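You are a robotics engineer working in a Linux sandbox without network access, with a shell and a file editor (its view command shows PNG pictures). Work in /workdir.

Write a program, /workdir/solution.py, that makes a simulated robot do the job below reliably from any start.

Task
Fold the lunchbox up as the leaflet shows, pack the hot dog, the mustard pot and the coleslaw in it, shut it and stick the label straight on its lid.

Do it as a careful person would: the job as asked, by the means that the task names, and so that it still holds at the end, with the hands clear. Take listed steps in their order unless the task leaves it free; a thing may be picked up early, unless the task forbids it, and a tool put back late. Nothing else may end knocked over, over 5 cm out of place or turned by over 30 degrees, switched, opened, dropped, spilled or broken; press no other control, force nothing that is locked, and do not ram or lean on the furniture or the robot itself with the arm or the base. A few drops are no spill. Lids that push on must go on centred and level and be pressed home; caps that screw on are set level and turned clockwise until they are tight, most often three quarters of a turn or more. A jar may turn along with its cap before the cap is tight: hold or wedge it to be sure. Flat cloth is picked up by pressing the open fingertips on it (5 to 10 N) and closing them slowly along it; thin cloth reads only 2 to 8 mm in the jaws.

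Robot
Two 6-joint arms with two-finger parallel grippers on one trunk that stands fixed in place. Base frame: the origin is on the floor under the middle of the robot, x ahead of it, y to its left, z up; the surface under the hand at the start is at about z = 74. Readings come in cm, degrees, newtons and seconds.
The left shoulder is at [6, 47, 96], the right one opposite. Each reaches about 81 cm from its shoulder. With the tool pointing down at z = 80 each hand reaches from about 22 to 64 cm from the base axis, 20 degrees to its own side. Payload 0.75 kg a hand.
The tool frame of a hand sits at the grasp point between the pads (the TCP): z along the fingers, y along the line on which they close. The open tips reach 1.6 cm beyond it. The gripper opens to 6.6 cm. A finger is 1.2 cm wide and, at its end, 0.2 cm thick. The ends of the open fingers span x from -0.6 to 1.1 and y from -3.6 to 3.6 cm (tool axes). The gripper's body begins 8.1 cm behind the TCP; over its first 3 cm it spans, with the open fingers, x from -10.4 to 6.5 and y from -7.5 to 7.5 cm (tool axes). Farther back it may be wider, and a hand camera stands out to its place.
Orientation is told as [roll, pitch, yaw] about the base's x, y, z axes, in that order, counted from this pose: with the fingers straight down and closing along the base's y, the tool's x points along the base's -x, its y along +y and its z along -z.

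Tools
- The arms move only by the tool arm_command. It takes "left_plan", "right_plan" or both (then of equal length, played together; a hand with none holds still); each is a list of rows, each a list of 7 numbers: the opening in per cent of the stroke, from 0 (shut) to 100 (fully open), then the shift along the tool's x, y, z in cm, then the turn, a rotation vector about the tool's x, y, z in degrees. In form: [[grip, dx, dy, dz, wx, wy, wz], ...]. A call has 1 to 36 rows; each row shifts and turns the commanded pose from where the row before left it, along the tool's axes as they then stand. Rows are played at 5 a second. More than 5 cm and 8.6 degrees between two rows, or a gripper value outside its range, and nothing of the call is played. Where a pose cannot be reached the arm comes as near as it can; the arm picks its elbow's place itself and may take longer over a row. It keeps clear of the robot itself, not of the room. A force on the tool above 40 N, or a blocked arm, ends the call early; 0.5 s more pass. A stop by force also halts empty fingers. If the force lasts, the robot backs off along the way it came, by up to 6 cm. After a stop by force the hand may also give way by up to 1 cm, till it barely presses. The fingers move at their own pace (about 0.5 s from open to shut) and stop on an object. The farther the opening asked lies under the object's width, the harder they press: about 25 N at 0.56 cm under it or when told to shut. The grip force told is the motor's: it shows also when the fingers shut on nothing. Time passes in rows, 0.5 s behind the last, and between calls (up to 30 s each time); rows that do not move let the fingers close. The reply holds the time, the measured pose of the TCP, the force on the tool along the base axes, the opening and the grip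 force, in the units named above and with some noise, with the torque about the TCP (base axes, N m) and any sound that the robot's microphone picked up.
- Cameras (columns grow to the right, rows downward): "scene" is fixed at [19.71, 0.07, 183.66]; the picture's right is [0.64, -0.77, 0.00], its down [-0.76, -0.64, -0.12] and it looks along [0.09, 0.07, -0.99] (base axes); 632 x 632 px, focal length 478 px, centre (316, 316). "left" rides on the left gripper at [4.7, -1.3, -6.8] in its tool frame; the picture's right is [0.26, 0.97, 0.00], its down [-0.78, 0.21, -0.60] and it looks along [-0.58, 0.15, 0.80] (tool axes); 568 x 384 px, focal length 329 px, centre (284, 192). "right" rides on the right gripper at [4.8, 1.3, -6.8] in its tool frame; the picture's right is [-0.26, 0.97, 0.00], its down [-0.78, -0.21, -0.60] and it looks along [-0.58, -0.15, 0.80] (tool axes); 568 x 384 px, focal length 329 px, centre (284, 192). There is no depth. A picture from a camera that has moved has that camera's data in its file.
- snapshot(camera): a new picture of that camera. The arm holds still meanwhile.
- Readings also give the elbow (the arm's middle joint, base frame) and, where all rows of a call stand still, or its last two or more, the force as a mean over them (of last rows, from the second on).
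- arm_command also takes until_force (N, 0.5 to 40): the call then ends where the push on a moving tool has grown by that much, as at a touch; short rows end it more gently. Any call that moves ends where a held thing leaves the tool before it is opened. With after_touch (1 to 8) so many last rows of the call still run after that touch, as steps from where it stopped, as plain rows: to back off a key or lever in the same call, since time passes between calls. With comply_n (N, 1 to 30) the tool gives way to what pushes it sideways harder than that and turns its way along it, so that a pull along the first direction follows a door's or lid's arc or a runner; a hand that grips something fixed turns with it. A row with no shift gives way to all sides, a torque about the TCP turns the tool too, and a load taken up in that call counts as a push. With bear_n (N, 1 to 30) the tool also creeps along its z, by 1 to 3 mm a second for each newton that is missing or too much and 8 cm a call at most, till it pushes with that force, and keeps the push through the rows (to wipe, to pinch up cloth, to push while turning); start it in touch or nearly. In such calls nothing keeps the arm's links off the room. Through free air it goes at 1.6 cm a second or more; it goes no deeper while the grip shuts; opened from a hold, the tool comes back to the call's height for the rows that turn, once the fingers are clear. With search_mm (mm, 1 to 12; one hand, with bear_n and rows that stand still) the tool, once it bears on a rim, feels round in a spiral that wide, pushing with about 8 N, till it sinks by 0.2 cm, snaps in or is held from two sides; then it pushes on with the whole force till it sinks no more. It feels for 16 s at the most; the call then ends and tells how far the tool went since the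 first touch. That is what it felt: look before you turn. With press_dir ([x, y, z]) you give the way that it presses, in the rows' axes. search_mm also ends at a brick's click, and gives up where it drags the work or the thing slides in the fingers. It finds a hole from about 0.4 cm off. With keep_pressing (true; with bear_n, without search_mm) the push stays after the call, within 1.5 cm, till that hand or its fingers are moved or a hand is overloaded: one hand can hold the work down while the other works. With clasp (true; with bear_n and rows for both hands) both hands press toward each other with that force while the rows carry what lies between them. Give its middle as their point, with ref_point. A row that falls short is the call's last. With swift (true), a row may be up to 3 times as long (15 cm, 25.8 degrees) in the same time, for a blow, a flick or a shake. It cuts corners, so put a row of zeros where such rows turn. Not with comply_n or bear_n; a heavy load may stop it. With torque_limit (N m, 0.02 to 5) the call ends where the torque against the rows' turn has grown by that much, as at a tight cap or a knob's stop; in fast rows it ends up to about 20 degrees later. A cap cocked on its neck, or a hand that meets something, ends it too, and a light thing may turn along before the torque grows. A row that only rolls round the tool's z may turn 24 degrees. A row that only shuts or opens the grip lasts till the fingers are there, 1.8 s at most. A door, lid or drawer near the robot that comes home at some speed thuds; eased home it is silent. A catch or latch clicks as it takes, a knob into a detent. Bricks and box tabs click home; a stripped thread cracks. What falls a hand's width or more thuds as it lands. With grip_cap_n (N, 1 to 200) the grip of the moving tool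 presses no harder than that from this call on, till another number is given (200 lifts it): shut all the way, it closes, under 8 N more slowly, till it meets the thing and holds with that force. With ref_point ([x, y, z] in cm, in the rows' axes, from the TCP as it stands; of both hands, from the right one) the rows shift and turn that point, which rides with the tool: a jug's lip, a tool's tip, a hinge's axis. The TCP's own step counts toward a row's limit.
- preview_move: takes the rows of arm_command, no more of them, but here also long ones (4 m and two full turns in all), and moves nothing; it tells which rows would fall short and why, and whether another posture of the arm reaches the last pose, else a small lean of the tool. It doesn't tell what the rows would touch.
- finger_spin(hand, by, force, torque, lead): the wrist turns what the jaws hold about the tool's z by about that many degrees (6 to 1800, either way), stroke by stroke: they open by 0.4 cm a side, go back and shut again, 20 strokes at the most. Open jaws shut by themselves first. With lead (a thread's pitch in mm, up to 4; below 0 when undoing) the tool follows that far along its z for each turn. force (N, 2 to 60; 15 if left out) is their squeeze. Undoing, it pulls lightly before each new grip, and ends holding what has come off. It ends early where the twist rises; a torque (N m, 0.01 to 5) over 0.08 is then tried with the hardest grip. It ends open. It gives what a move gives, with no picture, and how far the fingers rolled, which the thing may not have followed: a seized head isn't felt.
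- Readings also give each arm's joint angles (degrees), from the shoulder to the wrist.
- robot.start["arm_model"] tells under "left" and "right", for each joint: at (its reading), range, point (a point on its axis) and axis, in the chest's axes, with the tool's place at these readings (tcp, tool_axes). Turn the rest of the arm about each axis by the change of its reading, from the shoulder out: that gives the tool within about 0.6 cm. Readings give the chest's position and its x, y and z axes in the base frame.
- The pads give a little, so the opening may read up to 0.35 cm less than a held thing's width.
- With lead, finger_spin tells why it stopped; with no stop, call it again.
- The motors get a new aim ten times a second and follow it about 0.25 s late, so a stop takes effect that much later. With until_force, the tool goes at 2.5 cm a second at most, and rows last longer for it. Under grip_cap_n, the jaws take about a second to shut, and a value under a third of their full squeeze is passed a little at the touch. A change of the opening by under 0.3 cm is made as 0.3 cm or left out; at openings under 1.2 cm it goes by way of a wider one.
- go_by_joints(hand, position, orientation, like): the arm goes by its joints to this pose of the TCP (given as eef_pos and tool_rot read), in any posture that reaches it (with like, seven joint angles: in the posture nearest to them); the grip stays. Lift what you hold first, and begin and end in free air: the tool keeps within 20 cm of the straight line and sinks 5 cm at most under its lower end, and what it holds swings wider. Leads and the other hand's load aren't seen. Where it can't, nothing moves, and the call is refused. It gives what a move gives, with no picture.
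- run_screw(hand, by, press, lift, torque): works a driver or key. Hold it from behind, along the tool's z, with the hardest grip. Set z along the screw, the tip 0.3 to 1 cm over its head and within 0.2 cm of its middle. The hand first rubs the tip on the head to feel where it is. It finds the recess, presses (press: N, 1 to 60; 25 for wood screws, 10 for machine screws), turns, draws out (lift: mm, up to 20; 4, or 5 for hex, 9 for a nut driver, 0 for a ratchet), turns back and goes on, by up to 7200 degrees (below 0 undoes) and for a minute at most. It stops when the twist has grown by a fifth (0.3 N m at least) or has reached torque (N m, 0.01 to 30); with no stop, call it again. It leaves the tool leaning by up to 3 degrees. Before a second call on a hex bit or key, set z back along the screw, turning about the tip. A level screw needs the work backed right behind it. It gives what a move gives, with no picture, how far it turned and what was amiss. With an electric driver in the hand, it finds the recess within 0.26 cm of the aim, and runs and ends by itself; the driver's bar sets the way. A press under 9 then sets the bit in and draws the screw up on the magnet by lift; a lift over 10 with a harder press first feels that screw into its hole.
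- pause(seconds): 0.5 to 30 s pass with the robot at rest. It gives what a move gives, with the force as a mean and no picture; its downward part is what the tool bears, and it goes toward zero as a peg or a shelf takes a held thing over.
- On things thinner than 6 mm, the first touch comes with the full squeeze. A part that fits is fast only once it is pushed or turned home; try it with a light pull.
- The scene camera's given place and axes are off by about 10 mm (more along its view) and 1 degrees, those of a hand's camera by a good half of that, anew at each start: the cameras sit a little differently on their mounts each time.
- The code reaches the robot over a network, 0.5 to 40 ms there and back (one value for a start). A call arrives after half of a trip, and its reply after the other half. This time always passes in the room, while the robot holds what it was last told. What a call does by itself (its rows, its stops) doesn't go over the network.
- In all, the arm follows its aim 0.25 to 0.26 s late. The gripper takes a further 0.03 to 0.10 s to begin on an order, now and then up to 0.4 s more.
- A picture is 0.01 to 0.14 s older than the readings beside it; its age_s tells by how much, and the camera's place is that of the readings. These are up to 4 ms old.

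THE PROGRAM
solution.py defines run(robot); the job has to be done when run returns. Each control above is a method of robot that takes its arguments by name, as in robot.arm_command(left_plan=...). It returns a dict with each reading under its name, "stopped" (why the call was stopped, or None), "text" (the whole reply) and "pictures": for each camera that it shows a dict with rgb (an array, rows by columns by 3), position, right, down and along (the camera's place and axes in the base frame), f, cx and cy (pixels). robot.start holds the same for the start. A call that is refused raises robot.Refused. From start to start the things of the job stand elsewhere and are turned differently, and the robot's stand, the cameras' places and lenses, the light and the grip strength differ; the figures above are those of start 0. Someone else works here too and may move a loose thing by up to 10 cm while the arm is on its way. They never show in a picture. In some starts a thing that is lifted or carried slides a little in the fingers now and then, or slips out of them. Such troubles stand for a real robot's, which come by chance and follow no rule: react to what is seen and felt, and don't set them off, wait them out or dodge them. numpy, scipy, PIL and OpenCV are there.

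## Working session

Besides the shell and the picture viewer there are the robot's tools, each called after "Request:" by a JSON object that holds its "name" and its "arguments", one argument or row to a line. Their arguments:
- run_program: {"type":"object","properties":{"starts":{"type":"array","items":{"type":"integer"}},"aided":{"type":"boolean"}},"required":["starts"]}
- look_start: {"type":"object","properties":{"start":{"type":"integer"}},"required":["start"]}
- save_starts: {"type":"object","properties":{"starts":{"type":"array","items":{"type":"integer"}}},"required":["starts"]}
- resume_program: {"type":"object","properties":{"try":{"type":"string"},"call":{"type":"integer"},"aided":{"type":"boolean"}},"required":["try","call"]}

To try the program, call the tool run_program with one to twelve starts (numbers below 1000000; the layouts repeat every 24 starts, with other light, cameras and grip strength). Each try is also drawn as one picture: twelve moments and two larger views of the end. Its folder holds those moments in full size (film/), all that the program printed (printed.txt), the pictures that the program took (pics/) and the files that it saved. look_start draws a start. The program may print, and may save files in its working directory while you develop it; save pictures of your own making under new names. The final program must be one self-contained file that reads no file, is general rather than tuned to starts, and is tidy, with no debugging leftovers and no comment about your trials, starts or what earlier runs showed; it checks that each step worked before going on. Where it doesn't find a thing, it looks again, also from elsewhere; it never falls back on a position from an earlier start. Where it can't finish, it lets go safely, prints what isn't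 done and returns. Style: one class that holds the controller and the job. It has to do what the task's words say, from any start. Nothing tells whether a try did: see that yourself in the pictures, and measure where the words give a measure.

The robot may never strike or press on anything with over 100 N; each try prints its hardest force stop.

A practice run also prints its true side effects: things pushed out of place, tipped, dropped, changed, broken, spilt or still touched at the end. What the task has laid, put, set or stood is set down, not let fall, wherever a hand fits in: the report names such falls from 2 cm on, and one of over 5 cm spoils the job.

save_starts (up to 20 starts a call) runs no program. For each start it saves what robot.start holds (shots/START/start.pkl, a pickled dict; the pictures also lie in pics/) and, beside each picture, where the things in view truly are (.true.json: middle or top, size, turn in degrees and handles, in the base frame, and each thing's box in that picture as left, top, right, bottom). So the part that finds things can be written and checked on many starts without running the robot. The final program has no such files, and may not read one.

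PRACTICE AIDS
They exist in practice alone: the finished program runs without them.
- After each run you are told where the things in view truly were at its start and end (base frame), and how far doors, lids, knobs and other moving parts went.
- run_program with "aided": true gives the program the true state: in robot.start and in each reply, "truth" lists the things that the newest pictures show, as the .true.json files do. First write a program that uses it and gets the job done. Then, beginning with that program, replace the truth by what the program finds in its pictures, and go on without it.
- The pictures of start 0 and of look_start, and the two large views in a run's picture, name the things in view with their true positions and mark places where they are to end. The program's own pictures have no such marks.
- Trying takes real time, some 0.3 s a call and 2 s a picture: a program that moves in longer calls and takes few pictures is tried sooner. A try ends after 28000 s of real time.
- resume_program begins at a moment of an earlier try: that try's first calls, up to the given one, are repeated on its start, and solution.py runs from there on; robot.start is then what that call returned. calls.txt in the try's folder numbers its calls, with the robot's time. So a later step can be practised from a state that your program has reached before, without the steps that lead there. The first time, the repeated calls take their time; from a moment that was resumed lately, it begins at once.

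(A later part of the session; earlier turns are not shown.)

```bash
cd /workdir; cat src/p3.py; cat dev/h.py; cat dev/ev.py; cat dev/sweep.py; cat dev/mk.sh; cat dev/sum.sh
```

```text
    def expect(self, name, angle, low, high):
        """Note where a hinge should come to rest, and in what range the next survey is to seek it."""
        self.angles[name], self.unsure[name] = angle, (low, high)

    def doubt(self, *names, by=25):
        for name in names:
            self.unsure.setdefault(name, (self.angles[name] - by, self.angles[name] + by))

    def glance(self, hand, hinges=None):
        """Update the box's place from where the hand happens to be."""
        before = self.box, self.angles
        if self.fit_box([self.look(hand), self.look('scene')], hinges or {}, 3, 16) < .08:
            self.box, self.angles = before
            raise RuntimeError('the box is not where it should be')

    def survey(self, *hands, target=(3, 0, 5)):
        """Look at the box with these hands, or all that are free, and update its place and angles."""
        hands = hands or [hand for hand in HANDS if not self.holds(hand)]
        for azimuth, tilt, height, reach in ((55, 36, 26, 5), (80, 25, 29, 14)):
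            self.travel({hand: self.lookout(hand, self.spot(*target), self.box[2] - azimuth * SIDE[hand], tilt, height)
                         for hand in hands})
            views = [self.look(name) for name in (*hands, 'scene')]
            before = self.box, self.angles
            if self.fit_box(views, self.unsure, reach, 4 * reach) > .25:
                self.unsure = {}
                return views
            self.box, self.angles = before
        raise RuntimeError('the box does not look as it should')

    # ---- Seeing the food and the label

    @staticmethod
    def tint(view, name):
        """Half where a pixel has the colour that marks a thing, minus half where not, zero where hidden."""
        red, green, blue = np.moveaxis(view.colours, 2, 0) / (3 * view.light)
        if name == 'coleslaw':
            found = ramp(np.minimum(red, blue) - green, .01, .04) * ramp(view.light, .15, .25)
        elif name == 'mustard pot':
            found = ramp(2 * green - red - blue, .04, .08) * ramp(view.light, .4, .55)
        elif name == 'hot dog':
            found = ramp(red - np.maximum(green, blue), .18, .28) * ramp(view.light, .15, .25)
        else:
            found = ramp(view.light, .55, .75) * ramp(view.warm, .1, .06)
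        return (found - .5) * view.open

    def food_clue(self, view, name, foot, width):
        """The sausage or a pot's top against its surroundings."""
        length, _, height = FOOD[name]
        if name == 'hot dog':
            points = lattice(np.arange(-9.5, 9.6, .5), np.arange(-1.6, 1.7, .4), (height - .7,))
            beyond = np.hypot(np.maximum(abs(points[:, 0]) - 7.2, 0), points[:, 1]) - 1.0
        else:
            points = lattice(*[np.arange(-3.6, 3.7, .4)] * 2, (height - .3,))
            beyond = norm(points[:, :2]) - (length / 2 - .3)
        points, inside = points[beyond < 1] + foot * UP, beyond[beyond < 1] < 0
        layers = blur(self.tint(view, name), width * self.scale(view, self.spot(0, 20)))[None]
        return view, layers, (points, 0, contrast(inside, ~inside) * (.4 if view.name == 'scene' else 1))

    def find_food(self, views, name, guess, reach, turn=90, foot=0.0):
        """The place of a piece of food near the guess, or None."""
        turn = turn * (name == 'hot dog')
        place, _ = self.best_place([self.food_clue(view, name, foot, .5) for view in views], guess, reach, 1, turn, 9)
        clues = [self.food_clue(view, name, foot, .12) for view in views]
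        for step in (.3, .08):
            place, _ = self.best_place(clues, place, 4 * step, step, min(turn, 25 * step), 6 * step)
        shown = max(self.rate(*clue, place[None])[0] / clue[2][2].clip(0).sum() for clue in clues)
        return place if shown > .3 else None

    def seek_food(self, *names):
        """Find food anywhere on the table, looking from more places until all of it is seen."""
        views = []
        for target in ((40, 40), (34, 22), (52, 25), (36, 5)):
            self.travel({'left': self.lookout('left', np.array([*target, TABLE]), -20, 15, 27)})
            views += [self.look('left'), self.look('scene')]
            found = {name: self.find_food(views[-2:], name, np.array([*target, 0.0]), 24) for name in names}
            self.food.update({name: place for name, place in found.items() if place is not None})
            names = [name for name, place in found.items() if place is None]
            if not names:
                return
        raise RuntimeError(f'the {names[0]} is not to be seen')

    def label_clue(self, view, height, width):
        """The label's red head and white body against what it lies on."""
        spacing = max(.38, 1.5 * width)
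        points = lattice(*(spacing * (np.arange(-size // spacing, size // spacing + 1) + .5) for size in (6.6, 4.8)),
                         (height,))
        inside = (abs(points[:, :2]) < [5.7, 3.8]).all(1)
        head, around = inside & (points[:, 0] > 3.45), ~inside & (points[:, 0] > -2)
        layers = np.array([blur(self.tint(view, name), width * self.scale(view, self.spot(0, -20, height)))
                           for name in ('hot dog', 'paper')])
        weights = np.r_[contrast(head, ~head & (points[:, 0] > 2)), contrast(inside & ~head, around)]
        return view, layers, (np.r_[points, points], np.repeat([0, 1], len(points)), weights)

    def find_label(self, views, guess, reach, turn, height=LABEL_HEIGHT):
        """The place of the flat label near the guess, with its yaw toward the red head, or None."""
        place, _ = self.best_place([self.label_clue(view, height, .7) for view in views], guess, reach, 1, turn, 8)
        clues = [self.label_clue(view, height, .15) for view in views]
        for step in (.3, .08):
            place, _ = self.best_place(clues, place, 4 * step, step, 20 * step, 5 * step)
        return place if max(self.rate(*clue, place[None])[0] for clue in clues) > .9 else None

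    def seek_label(self):
        for target in ((36, -30), (30, -20), (48, -30), (36, -44)):
            self.travel({'right': self.lookout('right', np.array([*target, TABLE]), 20, 15, 29)})
            place = self.find_label([self.look('right')], np.array([*target, 0.0]), 22, 72)
            if place is not None:
                self.label = place
                return
        raise RuntimeError('the label is not to be seen')

"""dev harness around the final program"""
import sys,os,time,traceback,copy
sys.path[:0]=['/workdir/dev']
from util import pickle,json,glob,grid,Image
import importlib.util
_sp=importlib.util.spec_from_file_location('final',os.environ.get('FINAL','/workdir/src/final.py'));final=importlib.util.module_from_spec(_sp);sys.modules['final']=final;_sp.loader.exec_module(final)
from final import *
TN={'front':'front wall','back':'back wall','lid':'lid','flap':'tuck flap'};SH={'front':'F','back':'B','lid':'Lid','flap':'T','floor':'fl'}
for h in HANDS:
    for a,b,c in(('front ear','front ear','FE'),('back ear','back ear','BE'),('outer','outer wall','O'),('top','wall top','T'),('inner','inner wall','I'),('wing','lid wing','W')):
        TN[f'{h} {a}']=f'{h} {b}';SH[f'{h} {a}']=h[0]+c
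fm=lambda v,k=1:' '.join(f'{x:.{k}f}' for x in np.ravel(v))
def truebox(T):
    M={'lunchbox':0,'lunchbox back wall':6.4,'lunchbox front wall':-6.4,'lunchbox left outer wall':10.32j,'lunchbox right outer wall':-10.32j}
    N=[n for n in M if n in T]
    if len(N)<2: return np.r_[T['lunchbox']['centre'][:2],T['lunchbox']['yaw']+90] if 'lunchbox' in T else None
    a=np.array([M[n] for n in N]);b=np.array([complex(*T[n].get('pivot',T[n]['centre'])[:2]) for n in N])
    r=np.sum((b-b.mean())*np.conj(a-a.mean()));r/=abs(r);c=b.mean()-r*a.mean();return np.array([c.real,c.imag,np.degrees(np.angle(r))])
def trueang(T):
    A={k:T['lunchbox '+v]['now'] for k,v in TN.items() if 'lunchbox '+v in T};b=truebox(T)
    for w in('back','front'):
        for h in HANDS:
            e=T.get(f'lunchbox {h} {w} ear')
            if e and w not in A and b is not None: A[w]=np.degrees(np.arctan2(abs(e['axis'][2]),SIDE[h]*(np.array(e['axis'])@rot_z(b[2]))[0]))
    return A
def trueplace(T,n):
    if n not in T: return None
    t=T[n];return np.r_[t['centre'][:2],(t['yaw']+90+180)%360-180 if n=='label' else (t['yaw']+90)%180-90 if n=='hot dog' else 0]
def overlay(s,v,small=False):
    im=v.rgb.copy();P,l,w=s.box_probes(v,s.box_model(s.angles))
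    for u in project(v.camera,to_world(s.box,P[(l<8)&(w>.05)])):
        if abs(u).max()<2000: cv2.circle(im,tuple(np.rint(u).astype(int).tolist()),1 if v.name!='scene' else 0,(0,255,0),-1)
    return show(s,v,im)
def show(s,v,im):
    if v.name=='scene':
        u=project(v.camera,s.spot(3,0,4));im=cv2.resize(cv2.getRectSubPix(im,(284,192),tuple(map(float,u))),(568,384))
    else: im=im[::-1,::-1]
    return np.ascontiguousarray(im)
def packview(v): return dict(name=v.name,png=cv2.imencode('.png',v.rgb)[1],open=cv2.imencode('.png',v.open.astype(np.uint8))[1],camera=v.camera,T=v.T,n=v.n,joints=getattr(v,'joints',None),told=getattr(v,'told',None),hands=v.hands)
def loadview(d):
    v=SimpleNamespace(**{**d,'rgb':cv2.imdecode(d['png'],-1),'open':cv2.imdecode(d['open'],-1).astype(np.float32)});LunchboxPacker.develop(v);return v
class Stop(BaseException): pass
class Dev(LunchboxPacker):
    use=()      # which finders are replaced by the truth
    until=None  # stop before this step
    def setup(s,resume=None):
        s.D=SimpleNamespace(n=0,views={},fits=[],states={},what='',t0=time.time(),count=0);s.shift=np.zeros(3)
        if resume:
            st=pickle.load(open(f'/workdir/runs/{resume[0]}/states.pkl','rb'))
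            s.__dict__.update(pickle.loads(st[resume[1]]));s.D.n=resume[1];s.D.states={k:v for k,v in st.items() if k<resume[1]}
    def keep(s):
        s.D.states[s.D.n]=pickle.dumps({k:({a:b for a,b in v.items() if a!='pictures'} if k=='reading' else v) for k,v in s.__dict__.items() if k not in('robot','D')})
    def call(s,name,**kw):
        r=super().call(name,**kw);s.D.n+=1
        if name=='arm_command':
            o=f'  [{s.D.n}] {r["clock"]} '+'>'.join(f'{f.name}:{f.lineno}' for f in traceback.extract_stack() if f.filename.endswith('final.py') and f.name not in('work','attempt','move','play','go'))
            for h in HANDS:
                if h+'_plan' in kw and s.box is not None:
                    P=s.measured(h);o+=f' {h[0].upper()}({fm(to_local(s.box,P.p))}) e({fm((P.p-s.goal[h].p)@rot_z(s.box[2])*10,0)}) F({fm(r[h+"_force"],0)}) g{P.gap:.2f}'
            print(o)
        if name!='snapshot':
            for l in r['text'].split('\n'):
                if l and not l.startswith(('left_','right_','clock','chest')) and 'allow a turn' not in l and 'stops so far' not in l: print('   !!',l[:200])
        return r
    def look(s,name):
        v=super().look(name);v.T={t['name']:t for t in s.reading.get('truth',[])};v.n=s.D.n;v.hands={h:s.measured(h) for h in HANDS};s.D.views[v.n]=packview(v);return v
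    @staticmethod
    def merged(views):
        T={}
        for v in views: T.update(v.T)
        return T
    def calibrate(s):
        super().calibrate();T=s.merged(SimpleNamespace(T=v['T']) for v in s.D.views.values())
        if T: s.shift=s.box-truebox(T);print('* calibrated',fm(s.box),'err',fm(s.shift,2),'scene',s.scene_camera is not None)
    def fit_box(s,views,hinges,*a,**k):
        rec=dict(kind='box',what=s.D.what,views=[v.n for v in views],box=np.array(s.box),angles=dict(s.angles),hinges=dict(hinges),a=a,k=k,shift=s.shift,done=set(s.done));s.D.fits.append(rec)
        q=super().fit_box(views,hinges,*a,**k);T=s.merged(views);tb=truebox(T) if T else None
        if tb is None: print(f'* fit[{s.D.n}] q{q:.2f} ({fm(s.box)})',' '.join(f'{SH[n]}={s.angles[n]:.0f}' for n in hinges));return q
        A=trueang(T)
        print(f'* fit[{s.D.n}] q{q:.2f} true({fm(tb+s.shift)}) err({fm(s.box-tb-s.shift)})',' '.join(f'{SH[n]}{"=" if n in hinges else "~"}{A[n]:.0f}'+(f'({s.angles[n]-A[n]:+.0f})' if abs(s.angles[n]-A[n])>3.5 else '') for n in A if n in hinges or abs(s.angles[n]-A[n])>6))
        if 'box' in s.use: s.box=tb+s.shift;s.angles={**s.angles,**A};return .5
        return q
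    def found(s,kind,name,views,place,a,k):
        s.D.fits.append(dict(kind=kind,what=s.D.what,views=[v.n for v in views],box=np.array(s.box),angles=dict(s.angles),a=a,k=k,shift=s.shift))
        t=trueplace(s.merged(views),name)
        if t is not None: t=t+s.shift*[1,1,0]
        print(f'* {name}[{s.D.n}]',None if place is None else f'({fm(place)})','' if t is None else f'true({fm(t)})' if place is None else f'err({fm(np.r_[(place-t)[:2],(place-t+90)[2]%180-90])})');return t
    def find_food(s,views,*a,**k):
        p=super().find_food(views,*a,**k);t=s.found('food',a[0],views,p,a,k)
        if 'food' in s.use: return t if t is not None and abs(t-a[1])[:2].max()<a[2]+1 else None
        return p
    def find_label(s,views,*a,**k):
        p=super().find_label(views,*a,**k);t=s.found('label','label',views,p,a,k);return t if 'label' in s.use else p
    def attempt(s,what,step):
        s.keep();s.D.what=what;print(f'## [{s.D.n}] {s.reading["clock"]:.0f}s {what}')
        if s.until and s.until(what): raise Stop
        super().attempt(what,step)
    watch=();cams=('scene',);every=1
    def move(s,ways,speed=12.0,dwell=0,**kw):
        st=[f for f in traceback.extract_stack() if f.name in s.watch]
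        if not st: return super().move(ways,speed,dwell,**kw)
        n=max(map(len,ways.values()))
        for k in range(0,n,s.every):
            super().move({h:w[min(k,len(w)-1):k+s.every] for h,w in ways.items()},speed,dwell*(k+s.every>=n),**kw);s.see(f'{st[-1].lineno}.{k}')
    def see(s,tag,cams=None):
        V=[s.look(c) for c in cams or s.cams];T=s.merged(V);A=trueang(T);old=getattr(s.D,'told',{});ch={k:v for k,v in A.items() if abs(v-old.get(k,s.angles[k]))>2.5};s.D.told={**old,**ch};b=truebox(T)
        print(f'% {tag}','' if b is None else fm(b+s.shift-s.box),' '.join(f'{SH[k]}={v:.0f}' for k,v in ch.items()))
        for v in V[:getattr(s,'shown',1)]:
            im=show(s,v,v.rgb);cv2.putText(im,tag,(4,24),0,.9,(0,200,0),2);s.D.shots=getattr(s.D,'shots',[])+[im]
        return T
    def finish(s):
        if hasattr(s.D,'shots'):
            n=len(s.D.shots);M=grid(s.D.shots,int(np.ceil(n**.5)));k=min(.8,(.8e6/M.shape[0]/M.shape[1])**.5);Image.fromarray(M).save('see.png');Image.fromarray(cv2.resize(M,None,fx=k,fy=k,interpolation=cv2.INTER_AREA)).save('/workdir/v/see.png')
        s.keep();pickle.dump(s.D.states,open('states.pkl','wb'));pickle.dump((s.D.views,s.D.fits),open('views.pkl','wb'))
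def lab(cls,robot,resume=None,fn=None):
    sys.stdout=open('out.txt','w',buffering=1)
    s=cls(robot);s.setup(resume)
    try: fn(s) if fn else s.work()
    except Stop: pass
    except Exception as e: print('## CRASH',[f'{os.path.basename(f.filename)}:{f.lineno}' for f in traceback.extract_tb(e.__traceback__)][1:],repr(e)[:300])
    s.finish();print(f'## end [{s.D.n}] {s.reading["clock"]:.0f}s real {time.time()-s.D.t0:.0f}s');sys.stdout.close();sys.stdout=sys.__stdout__
    return s
def peek(robot,name='a'):
    from util import save
    P={c:robot.snapshot(camera=c) for c in('scene','left','right')};T={t['name']:t for r in P.values() for t in r.get('truth',[])}
    p=P['scene']['pictures']['scene'];from util import proj
    u=proj({k:np.array(v) for k,v in p.items()},[38,6,80]);ims=[cv2.resize(cv2.getRectSubPix(p['rgb'],(284,192),tuple(map(float,u))),(568,384))]+[P[c]['pictures'][c]['rgb'][::-1,::-1] for c in HANDS]
    save(name,cv2.resize(grid(ims,3),None,fx=.8,fy=.8,interpolation=cv2.INTER_AREA));print(fm(truebox(T)),T.get('lunchbox',{}).get('tilt'),{SH[k]:round(v) for k,v in trueang(T).items()})
"""score the food and label finders on recorded views: ev.py kind runs..."""
from rv import *
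kind=sys.argv[1];R={}
for d in sorted(sum((glob.glob(f'/workdir/runs/{p}*/views.pkl') for p in sys.argv[2:]),[])):
    run=d.split('/')[-2];V,F=load(run)
    for f in F:
        if f['kind']!=kind: continue
        s=mk(f);views=[loadview(V[k]) for k in f['views']];name=f['a'][0] if kind=='food' else 'label'
        t=trueplace(Dev.merged(views),name);sc=[];rate=s.rate
        def spy(v,l,p,pl):
            r=rate(v,l,p,pl)
            if len(pl)==1: sc.append(r[0]/(p[2].clip(0).sum() if kind=='food' else 1))
            return r
        s.rate=spy;p=(s.find_food if kind=='food' else s.find_label)(views,*f['a'],**f['k'])
        if t is None:
            if views[0].T: print(run,f['views'],name,'absent',p,f'{max(sc):.2f}')
            continue
        t=t+f['shift']*[1,1,0]
        if p is None: print(run,f['views'],name,'MISS',f'{max(sc):.2f}',fm(t-f['a'][kind=='food']));continue
        e=np.r_[(p-t)[:2],((p-t+90)[2]%180-90)*(name in('hot dog','label'))];R.setdefault(name,[]).append([*e,max(sc)])
        if (abs(e)>[.5,.5,2.5]).any(): print(run,f['views'],name,fm(e),f'{max(sc):.2f}')
for n,r in R.items(): r=np.array(r);print(n,len(r),'mean',fm(r.mean(0),2),'sd',fm(r.std(0),2),'min score',fm(np.sort(r[:,3])[:5],2))
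import sys; sys.path.insert(0,'/workdir/dev')
from h import *
class X(Dev):
    use=('box','food','label')
    def until(s,what): return s.tries[what]>=2
def run(robot): lab(X,robot)
# mk.sh RUN CALL 'class body lines'
cat > /workdir/solution.py <<EOT
import sys; sys.path.insert(0,'/workdir/dev')
from h import *
class X(Dev):
    use=('box','food','label')
    def until(s,what): return s.tries[what]>=2
$3
def run(robot): lab(X,robot,$( [ -n "$1" ] && echo "('$1',$2)" || echo None ))
EOT
# summary of the newest run group: sum.sh NNN [pattern]
cd /workdir/runs; for d in $1_*; do echo "=== $d"; grep -E "${2:-^##|!!|While|Not done}" $d/out.txt | sed -E 's/\(the readings are from after the stop\)//; s/; the commanded pose.*//; s/^## //; s/ the / /g; s/^ +//' | cut -c1-170 | tr '\n' ';'; echo; done
```

```bash
cd /workdir; cat src/p4.py
```

```text
    # ---- Poses at the box

    def spot(self, x, y, z=0.0):
        return to_world(self.box, [x, y, z])

    def toward(self, x, y, z=0.0):
        return rot_z(self.box[2]) @ [x, y, z]

    def facing(self, azimuth, tilt, roll=0):
        return aim(self.box[2] + azimuth, tilt, roll)

    def inward(self, hand, x, y, z, tilt=0, turn=0, roll=90, lean=0, gap=0.0, place=None):
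        """A hand that points at the box from its own side; y counts outward to that side."""
        place, side = self.box if place is None else place, SIDE[hand]
        R = rot_z(place[2]) @ rot_y(lean) @ aim(-side * (90 + turn), tilt, -side * roll)
        return pose_at(to_world(place, [x, side * y, z]), R, gap)

    def pin(self, hand, pose, force):
        """Hold the card down with the shut fingertips."""
        self.travel({hand: raised(pose, 1.5)})
        self.go(hand, pose, pressed(pose, force))

    def pinch(self, hand, what):
        if not .1 < self.grip(hand, 0) < .7:
            raise RuntimeError(f'the fingers did not get hold of the {what}')

    def feeder_edge(self):
        """How far to the left the label's feeder reaches."""
        return to_world(self.label, lattice((-3.3, 8.6), (6,), (0,)))[:, 1].max()

    # ---- Handling food

    def food_grips(self, name, tilts, leans=(0,)):
        """Open poses around a piece of food, each with its slant and its clearance."""
        others = self.surroundings(name, 'table')
        for yaw, tilt, lean in itertools.product(range(0, 360, 180 if name == 'hot dog' else 15), tilts, leans):
            R = aim(self.food[name][2] + yaw, tilt) @ rot_x(lean)
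            pose = pose_at(to_world(self.food[name], (1 + .02 * abs(lean)) * UP) + R[:, 2] * [1, 1, 0], R, STROKE)
            room = min(1.5, *(self.room('left', raised(pose, z), others) for z in (0, 8)))
            if room > .3:
                yield pose, abs(tilt) + 3 * abs(lean), room

    def pick(self, name, plan):
        """Look at the food closely, let `plan` choose the grip, take it and lift it. Gives the grip."""
        self.travel({'left': self.lookout('left', to_world(self.food[name], 3 * UP), -20, 8, 17)})
        grip = None
        for _ in range(4):
            place = self.find_food([self.look('left')], name, self.food[name], 3, 18)
            if place is None:
                self.seek_food(name)
                grip = None
            elif grip is not None and norm(place[:2] - self.food[name][:2]) < .7:
                break
            else:
                self.food[name] = place
                grip = plan()
                self.travel({'left': raised(grip, 7)})
        else:
            raise RuntimeError(f'the {name} does not stay in one place')
        self.go('left', grip, speed=8, grip_cap_n=200)
        self.go('left', shifted(grip, gap=0), dwell=6, grip_cap_n=5)
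        self.carried = 'left', grip
        self.carry(name, raised(grip, 1.2))
        return grip

    def carry(self, name, *way, speed=9):
        self.go('left', *(shifted(pose, gap=0) for pose in way), speed=speed)
        if abs(self.measured('left').gap - FOOD[name][1] + .4) > 1:
            self.carried = None
            raise RuntimeError(f'the {name} is not in the fingers')

    def set_down(self, name, pose):
        self.carry(name, raised(pose, 1), raised(pose, -.1), speed=6)
        self.go('left', pose, dwell=3)
        self.carried = None

    def transfer(self, name, place):
        """The best grip and release pose for putting food in another place, or None."""
        origin, others, options = self.food[name], self.surroundings(name, 'table'), []
        leans = (0, -10, 10, -20, 20) if name == 'hot dog' else (0,)
        for grip, slant, room in self.food_grips(name, (0, -14, 14, -26, 26), leans):
            release = pose_at(to_world(place, to_local(origin, grip.p)), rot_z(place[2] - origin[2]) @ grip.R, STROKE)
            room = min(room, *(self.room('left', raised(release, z), others) for z in (0, 8)))
            if room > .3:
                strain = max(self.strain('left', pose) for pose in (grip, release))
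                options.append((room - .02 * slant - strain, grip, release))
        return max(options, key=lambda option: option[0])[1:] if options else None

    def next_transfer(self):
        """The first move toward the cheapest row of food beyond the working area, or None."""
        def apart(first, second):
            return not (first.moved or second.moved) or block_distance(first.block, block_rim(second.block)) > 2.8

        def spots(name):
            origin = self.food[name]
            yaw = 180 * round(origin[2] / 180)
            for place in [origin, *lattice(np.arange(24, 59, 2), (46, 49), (yaw,))]:
                block, moved = food_block(name, place), place is not origin
                swept = self.clearance(block_rim(block) * [1, 1, 0] + TABLE * UP, path) < 1.5
                cost = 100 * swept + 30 * self.in_the_way(name, place) + moved * (5 + .1 * norm((place - origin)[:2]))
                if not moved or not swept and block_rim(block)[:, 0].min() > 21:
                    yield SimpleNamespace(name=name, place=place, block=block, moved=moved, cost=cost, possible=True)

        path = [block for place in np.linspace(self.box, BLANK_PLACE, 3) for block in self.card_blocks(place)]
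        choices = [list(spots(name)) for name in self.food]
        for row in sorted(itertools.product(*choices), key=lambda row: sum(spot.cost for spot in row)):
            if not any(spot.moved for spot in row):
                break
            if all(spot.possible for spot in row) and all(itertools.starmap(apart, itertools.combinations(row, 2))):
                for spot in row:
                    if spot.moved and all(apart(spot, now) for now, *_ in choices if now.name != spot.name):
                        spot.possible = self.transfer(spot.name, spot.place)
                        if spot.possible:
                            return spot.name, spot.place
        return None

    @staticmethod
    def in_the_way(name, place):
        return block_rim(food_block(name, place))[:, 1].min() < 40.5

    def put_aside(self, name, place):
        def plan():
            choice[:] = self.transfer(name, place) or ()
            if not choice:
                raise RuntimeError(f'there is no room to put the {name} aside')
            return choice[0]

        choice = []
        grip = self.pick(name, plan)
        self.carry(name, raised(grip, 4.4), raised(choice[1], 4.4))
        self.set_down(name, choice[1])
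        self.food[name] = place
        self.go('left', raised(choice[1], 6), grip_cap_n=200)

    # ---- Making room

    def lay_out(self):
        """Put the food aside and slide the blank square in front of the robot."""
        if self.label is None:
            self.seek_label()
        for _ in range(4):
            self.seek_food(*FOOD)
            for move in itertools.islice(iter(self.next_transfer, None), 4):
                self.put_aside(*move)
            self.survey(target=(8, 0, 0))
            if not (abs(self.box - BLANK_PLACE) < [.8, 1.2, 3]).all():
                self.slide_blank()
            elif not any(self.in_the_way(*food) for food in self.food.items()):
                return self.done.add('laid out')

    def slide_blank(self):
        """Draw the blank along under the fingertips, feeling for the table's height all the way."""
        def stroke(hand, x, y, tilt, roll):
            R = aim(-65 * SIDE[hand], tilt, -SIDE[hand] * roll)
            return [pose_at(to_world(place, [x, SIDE[hand] * y, .2]), R) for place in places]

        def merit(hand, option):
            room = min(self.room(hand, raised(pose, z), blocks) for pose in stroke(hand, *option)[::2] for z in (0, 4))
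            return min(room, 2.5) - .03 * abs(option[1] - 13) - .02 * abs(option[0]) - .02 * option[2]

        places, blocks = np.linspace(self.box, BLANK_PLACE, 7), self.surroundings('table')
        spots = (0, 12.5), (4, 12.5), (4, 15), (4, 20), (-3, 20), (4, 6), (10, 8), (16, 7)
        options = [(*spot, tilt, roll) for spot in spots for tilt in (10, 22, 34) for roll in (60, 110)]
        ways = {hand: stroke(hand, *max(options, key=partial(merit, hand))) for hand in HANDS}
        self.travel({hand: raised(way[0], 2) for hand, way in ways.items()})
        self.move({hand: way[:1] for hand, way in ways.items()}, speed=5)
        for leg in range(len(places)):
            self.move({hand: [pressed(raised(way[leg], self.measured(hand).p[2] - way[leg].p[2]), 9)]
                       for hand, way in ways.items()}, speed=5)
        self.box = BLANK_PLACE
        self.move({hand: [raised(way[-1], 4)] for hand, way in ways.items()})

    # ---- Front and back walls

    def pry(self, hand, hinge, azimuth, length, R, start, end, force):
        """Catch a panel's free edge with one fingertip and lift it about its hinge."""
        def at(radius, z, gap=3.8, push=0.0):
            return pose_at(self.spot(*hinge, z) - radius * inward, R, gap, finger, push * inward)

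        inward = self.toward(cos(azimuth), sin(azimuth))
        finger = -np.sign(R[:, 1] @ inward)
        radius, z = length * cos(start) + .8, max(-.2, length * sin(start) - 1.5)
        self.travel({hand: at(radius, z + 3.5, STROKE)})
        self.go(hand, at(radius, z + 1, STROKE), at(radius, z, STROKE), speed=8)
        z = max(z, z + self.measured(hand).p[2] - self.goal[hand].p[2] + .15)
        arc = [at(length * cos(angle) - .2, z + length * (sin(angle) - sin(start)),
                  push=force * np.interp(angle, [20, 60], [1, .2])) for angle in np.linspace(start, end, 6)]
        self.go(hand, *[shifted(self.goal[hand], gap=3.8)] * 3, *arc, speed=5)

    def at_wing(self, back, wing=0.0, depth=1.3, gap=0.0, floor=0.0, place=None):
        """The left hand on the left wing, which serves as a handle for the lid and the back wall."""
        place = self.box if place is None else place
        R, shift = panel_frames({'floor': floor, 'back': back, 'left wing': wing})['left wing']
        point = R @ [20 + .21 * depth, 9.2 + depth, -.25 * (gap > 0)] + shift
        return pose_at(to_world(place, point), rot_z(place[2]) @ R @ aim(-102, 90, 90), gap, -1 * (gap > 0))

    def on_side(self, place=None):
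        """The right hand on the flat right side, clear of the lid's swing."""
        return self.inward('right', -3, 12, .25, 45, -10, place=place)

    def lift_wing(self):
        """Pry the left wing off the table, far enough for a finger to get under it."""
        self.pin('right', self.inward('right', 20, 5, .25, 28, -15), 20)
        for _ in range(5):
            angle = max(self.angles['left wing'], 0)
            self.pry('left', (20, 9.2), -90, 5.35, self.facing(-90, 7, -90), angle, 45 + .8 * angle, 7)
            self.go('left', shifted(self.goal['left'], self.toward(0, 2.2, .5), STROKE), speed=8)
            self.go('left', shifted(self.goal['left'], self.toward(-7, 0, 1)), dwell=1)
            self.glance('left', {'left wing': (-1, 60)})
            if self.angles['left wing'] > 15:
                return self.go('right', raised(self.goal['right'], 0), pressed(self.goal['right'], 12))
        raise RuntimeError('the wing does not come off the table')

    def take_wing(self):
        def under(y, z):
            return pose_at(to_world(self.box, R @ [21, y, z] + shift), self.at_wing(back, bend).R, 4, -1)

        back = max(0, self.angles['back'] + .55 * self.angles['lid'])
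        if back < 8 and self.angles['left wing'] < 15:
            self.lift_wing()
        else:
            self.pin('right', self.on_side(), 15)
        bend, low = max(self.angles['left wing'], np.interp(back, [0, 50, 90], [40, 15, 0])), -ramp(back, 2, 10)
        R, shift = panel_frames({'back': back})['lid']
        self.travel({'left': under(16.5, 4 + 5 * low)})
        self.go('left', under(15.5, low), under(13.2, low), self.at_wing(back, bend, 3.8, 4),
                self.at_wing(back, bend, gap=3), self.at_wing(back, bend, gap=1.3), self.at_wing(back, bend), speed=5)
        self.pinch('left', 'wing')
        return back

    def fold_back(self):
        """Stand the back wall up and set its crease, and break the front wall's crease."""
        needs_setting, needs_breaking = self.angles['back'] < 68, self.angles['front'] < 12
        back = self.take_wing()
        self.unsure.update({'back': (-1, 120), 'lid': (-30, 30), 'left wing': (-30, 60), 'right wing': (-45, 30)})
        pin, place = self.on_side(), np.array([41, max(7, self.feeder_edge() + 28), -3])
        self.go('right', raised(self.goal['right'], 0), raised(self.goal['right'], 1.5), raised(pin, 1.5), pin,
                pressed(pin, 15))
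        self.go('left', *(self.at_wing(angle, np.interp(angle, [0, 50, 90], [40, 15, 0]))
                          for angle in np.linspace(back, 90, 10)[1:]), *map(self.at_wing, (75, 60, 50)))
        way = np.linspace(self.box, place, 6)
        self.move({'left': [self.at_wing(50, place=step) for step in way],
                   'right': [pressed(self.on_side(step), 10) for step in way]}, speed=6)
        self.box = place
        self.angles.update({'back': 48, 'lid': 3, 'left wing': 3})
        self.glance('right')
        if needs_setting:
            self.set_back_crease()
        else:
            self.go('left', *(self.at_wing(angle, -3) for angle in (60, 70, 80, 90)))
            self.go('right', *(raised(self.goal['right'], z) for z in (0, 7)), self.inward('right', -3, 19, 12, 45, -10))
        self.angles.update({'back': 88, 'lid': 0, 'left wing': 0})
        self.grip('right', STROKE)
        self.glance('right')
        if needs_breaking:
            self.break_front_crease(place)
        self.go('left', shifted(self.at_wing(90), gap=5), shifted(self.at_wing(90, depth=9), gap=5), speed=8)
        self.doubt('left back ear', 'right back ear')
        self.survey()

    def set_back_crease(self):
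        """Card keeps about six tenths of a fold, so lay the wall far over and hold it there."""
        def behind(angle, y, off):
            return self.inward('right', 6.4 + 5 * cos(angle) + off * sin(angle), y,
                               .15 + 5 * sin(angle) - off * cos(angle), 45, 25, 110)

        pin = self.goal['right']
        self.move({'left': [self.at_wing(angle) for angle in range(60, 111, 10)], 'right': [pressed(pin, 16)]})
        self.go('right', raised(pin, 0), raised(pin, 7))
        self.move({'left': [self.at_wing(angle, -3) for angle in (125, 140)],
                   'right': [self.inward('right', -3, 18.5, 9, 40, -10), behind(140, 18, 6), behind(140, 6, 3),
                             behind(140, 6, .4)]})
        self.move({'left': [self.at_wing(154, -3)], 'right': [pressed(behind(152, 6, .4), 15)]}, speed=3)
        self.call('pause', seconds=20)
        self.go('right', behind(149, 6, 3), behind(140, 18, 7), self.inward('right', -3, 19, 12, 45, -10))
        self.go('left', *(self.at_wing(angle, -3) for angle in range(140, 89, -10)))

    def break_front_crease(self, place):
        """Hold the front wall flat on the table and tip the rest of the blank up over it."""
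        pin = self.inward('right', -8.5, 0, .25, 16, -45, 110)
        self.pin('right', pin, 18)
        self.expect('front', 22, -1, 60)
        self.go('left', *(self.at_wing(92 - angle / 4, -3, floor=angle) for angle in (10, 20, 30, 40, 52)), speed=8, dwell=5)
        self.go('left', self.at_wing(86, -3, floor=28))
        self.go('right', pin, shifted(pin, [0, -3, 5]))
        self.box = place
        self.go('left', self.at_wing(90, 3, floor=14), self.at_wing(90, 3), speed=8)

    def fold_front(self):
        """Lift the front wall with a fingertip, lay it far over and hold it there."""
        def arc(angle, force=0):
            point = self.spot(-6.4 - 5 * cos(angle) - .2 * sin(angle), -5, .15 + 5 * sin(angle) - .2 * cos(angle))
            R = self.facing(0, np.interp(angle, [75, 140], [10, 25]), -90)
            return pose_at(point, R, 3.8, -np.sign(R[:, 1] @ self.toward(1, 0)),
                           force * self.toward(sin(angle), 0, cos(angle)))

        self.pin('right', self.inward('right', 2, 11.3, .25, 42, -10), 26)
        start = self.angles['front']
        if start < 50:
            self.pry('left', (-6.4, -5), 0, 6.3, self.facing(0, 10, -90), start, 60, 6)
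        else:
            self.travel({'left': raised(arc(start - 20), 4)})
            self.go('left', arc(start - 20))
        self.expect('front', 88, 10, 130)
        for hand in HANDS:
            self.expect(f'{hand} front ear', -15, -50, 20)
        self.go('left', *(arc(angle, 4) for angle in range(75, 136, 15)), arc(149, 12), speed=5)
        self.call('pause', seconds=9)
        self.go('left', *map(arc, (130, 110, 95, 75)), raised(arc(75), 4), speed=6)
        self.go('right', raised(self.goal['right'], 0), raised(self.goal['right'], 1.5))
        self.survey()

    # ---- Holding the box by its front wall

    def holds(self, hand):
        return self.hold is not None and self.hold.hand == hand

    def handle(self, lift=0.0, gap=0.0):
        hand, place = self.hold.hand, self.hold.place
        if 'right side' in self.done:
            return self.inward(hand, -6.4, 5.3, 5.1 + lift, 44, roll=0, gap=gap, place=place)
        return self.inward(hand, -6.4, 4, 4 + lift, 25, roll=0, gap=gap, place=place)

    def hold_box(self, hand, place):
        """Take the box by its front wall, put it in place, and let the other hand see where it stands."""
        if not self.holds(hand):
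            if self.hold:
                self.shift_box(np.minimum(place, [np.inf, 12, np.inf]))
                self.release_box()
                self.survey()
            lean = 5 * cos(self.angles['front'])
            self.hold = SimpleNamespace(hand=hand, place=self.box)
            self.travel({hand: shifted(self.handle(5, 5), self.toward(-lean, 0))})
            self.go(hand, shifted(self.handle(1, 5), self.toward(-lean, 0)), self.handle(0, 5), speed=8)
            self.pinch(hand, 'front wall')
            self.angles['front'] = 90
        self.shift_box(place)
        self.survey()
        if (abs(self.box - place) > [1, 1, 3]).any():
            self.shift_box(place)
            self.survey()

    def shift_box(self, place):
        hand, lifted = self.hold.hand, self.handle(1.5)
        if (abs(self.box - place) > [.5, .5, 1.5]).any():
            self.hold.place, self.box = self.hold.place + place - self.box, np.array(place, float)
            self.go(hand, lifted, self.handle(1.5), self.handle(), speed=6)

    def release_box(self):
        if self.hold:
            self.go(self.hold.hand, self.handle(), *[self.handle(0, 4)] * 3, self.handle(6, 4))
            self.hold = None

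    # ---- Ears and side walls

    def side_place(self, hand, elbow_room):
        """Where the box has to stand for a hand to work low at its side."""
        if hand == 'left':
            return np.array([39, max(4, self.feeder_edge() + 25.5), 0])
        return np.array([38, np.clip(self.feeder_edge() + elbow_room, 10, 21), 0])

    def fold_ears(self, hand):
        def at(wall, angle):
            lean = 90 if wall == 'front' else np.interp(angle, [30, 140], [90, 86])
            lean = self.angles[wall] - 4 if angle < -30 else lean
            R, shift = panel_frames({wall: lean, f'left {wall} ear': angle})[f'left {wall} ear']
            return self.inward(hand, *(R @ [9.6 if wall == 'back' else -9.6, 14.4, -.5] + shift), 52, -10)

        self.hold_box(OTHER[hand], self.side_place(hand, 35))
        self.go(OTHER[hand], pressed(self.handle(), 15))
        for wall in ('back', 'front'):
            ear = f'{hand} {wall} ear'
            if self.angles[ear] < 70:
                first = self.angles[ear] - 25
                self.travel({hand: shifted(at(wall, first), self.toward(0, 4 * SIDE[hand]))})
                self.expect(ear, 84, -30, 130)
                self.go(hand, at(wall, first))
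                self.go(hand, *(at(wall, angle) for angle in np.linspace(first, 150, 13)), speed=6, dwell=15)
                self.go(hand, *(at(wall, angle) for angle in (120, 90, 60)), self.inward(hand, 0, 18.5, 4, 52, -10),
                        speed=10)
        self.doubt('back', 'lid', f'{hand} wing')
        self.survey()

    def at_side(self, hand, y, z, tilt, gap, finger):
        """The outer (1) or the inner (-1) fingertip at a point across the side wall."""
        pose = self.inward(hand, -1, y, z, tilt, lean=np.interp(tilt, [25, 50], [-18, 0]))
        return pose_at(pose.p, pose.R, gap, SIDE[hand] * finger)

    def raise_side(self, hand):
        """Lift the box, lower its side onto a finger, and turn the side up with that finger."""
        def arc(angle, radius):
            return self.at_side(hand, 10.32 + radius * cos(angle) + .2 * sin(angle),
                                .15 + radius * sin(angle) - .2 * cos(angle), 50, STROKE, 1)

        self.go(OTHER[hand], self.handle(3.5), speed=6)
        self.travel({hand: self.at_side(hand, 25.5, 7, 45, STROKE, 1)})
        self.go(hand, *(self.at_side(hand, y, 1, 45, STROKE, 1) for y in (25.5, 22)), speed=8)
        self.expect(f'{hand} outer', 43, -1, 90)
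        self.move({OTHER[hand]: [self.handle(), pressed(self.handle(), 20)], hand: [arc(10, 11.8)]}, speed=4)
        self.go(hand, *(arc(angle, np.interp(angle, [40, 90], [11.8, 10.5])) for angle in range(20, 91, 10)),
                speed=8, dwell=8)
        self.go(hand, arc(70, 11), arc(45, 12), arc(40, 15.5))

    def straighten_back(self, hand):
        """Push the back wall upright, so that its ear stands low enough for the side to roll over it."""
        def at(angle, y):
            return self.inward(hand, 6.9 + 5 * cos(angle), y, 5 * sin(angle), 55, 25, 110)

        self.travel({hand: at(45, 18)})
        self.go(hand, at(45, 8.3))
        self.go(hand, at(70, 8.3), at(96, 8.3), speed=5, dwell=5)
        self.go(hand, at(60, 8.3), at(60, 18))
        self.expect('back', 86, 60, 100)

    def roll_side(self, hand):
        """Fold the side over the ears, setting the upper crease by itself, until the fingers are astride it."""
        def rising(angle):
            radius, gap, finger = (4.3, STROKE, 1) if curled else (10, 4.6, -1)
            return self.at_side(hand, 10.32 + radius * cos(angle) + .2 * sin(angle),
                                .15 + radius * sin(angle) - .2 * cos(angle), 58, gap, finger)

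        def over(angle):
            radius, gap = np.interp(angle, [15, 75], [3.7, 1.7]), np.interp(angle, [15, 75], [4.6, 3.5])
            return self.at_side(hand, 10.32 - radius * sin(angle) + .2 * cos(angle),
                                WALL + radius * cos(angle) + .2 * sin(angle), 58, gap, -1)

        def down(angle):
            radius, tilt = np.interp(angle, [30, 90], [3, 4.2]), np.interp(angle, [0, 30, 60], [35, 28, 10])
            y = 9.62 - radius * cos(angle) - .2 * sin(angle)
            return self.at_side(hand, y, WALL - radius * sin(angle) + .2 * cos(angle), tilt,
                                (10.55 - y) / cos(tilt) - .2, -1)

        curled = self.angles[f'{hand} top'] > 20
        first = 30 if curled else self.angles[f'{hand} outer'] - 8
        self.travel({hand: shifted(rising(first), self.toward(0, 4.5 * SIDE[hand], 0 if curled else 2))})
        self.go(hand, rising(first))
        self.go(hand, *map(rising, np.linspace(first, 90, 6)[1:]), speed=8)
        if self.box[1] > 12.5:
            shift = np.array([0, 12 - self.box[1], 0])
            self.box, self.hold.place = self.box + shift, self.hold.place + shift
            self.go(OTHER[hand], raised(self.goal[OTHER[hand]], .3))
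            self.move({hand: [rising(90)], OTHER[hand]: [self.handle(.3), pressed(self.handle(), 20)]}, speed=5)
        for part, angle in (('outer', 52), ('top', 45), ('inner', 60)):
            self.expect(f'{hand} {part}', angle, 25, 100)
        self.go(hand, *map(over, range(75 if curled else 15, 91, 15)), pressed(over(105), 8), speed=5, dwell=8)
        self.go(hand, *map(down, (15, 30, 45)), self.at_side(hand, 10.55, 2.4, 3, 3.3, 1), speed=4)

    def press_tabs(self, hand):
        """Squeeze the rolled side low down and draw its tabs into their slots."""
        def astride(z, gap=0.0, tilt=0):
            return shifted(self.at_side(hand, 10.55, z, tilt, max(gap, .9), 1), gap=gap)

        self.go(hand, astride(.8, 3.3), speed=4)
        self.go(hand, astride(1, tilt=5), speed=2, dwell=3)
        for squeeze, push in ((8, 18), (16, 26), (5, 18), (22, 30)):
            self.go(hand, pressed(astride(.5), push), dwell=3, grip_cap_n=squeeze)
            if self.clicks >= 2:
                break
            self.go(hand, *[astride(.6, 2.4)] * 3, astride(1.4, 2.4), astride(1.4), dwell=4, grip_cap_n=200)
        self.go(hand, *[shifted(astride(.6), gap=3)] * 2, raised(astride(.9), 8, 3), speed=8, grip_cap_n=200)

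    def fold_side(self, hand):
        self.hold_box(OTHER[hand], self.side_place(hand, 41))
        if self.angles[f'{hand} outer'] < 25:
            self.raise_side(hand)
        self.go(OTHER[hand], pressed(self.handle(), 20))
        if self.angles['back'] < 80:
            self.straighten_back(hand)
        stood, self.clicks = self.angles[f'{hand} outer'] > 84, 0
        self.roll_side(hand)
        self.press_tabs(hand)
        if self.clicks:
            self.angles.update({f'{hand} {part}': 90 for part in ('outer', 'top', 'inner', 'front ear', 'back ear')})
            self.angles.update(front=90, back=89)
            self.unsure = {f'{hand} outer': (40, 90)}
        self.doubt('lid', f'{hand} wing')
        self.survey()
        if (self.clicks >= 2 or stood) and self.angles[f'{hand} outer'] > 80:
            self.done.add(f'{hand} side')
```

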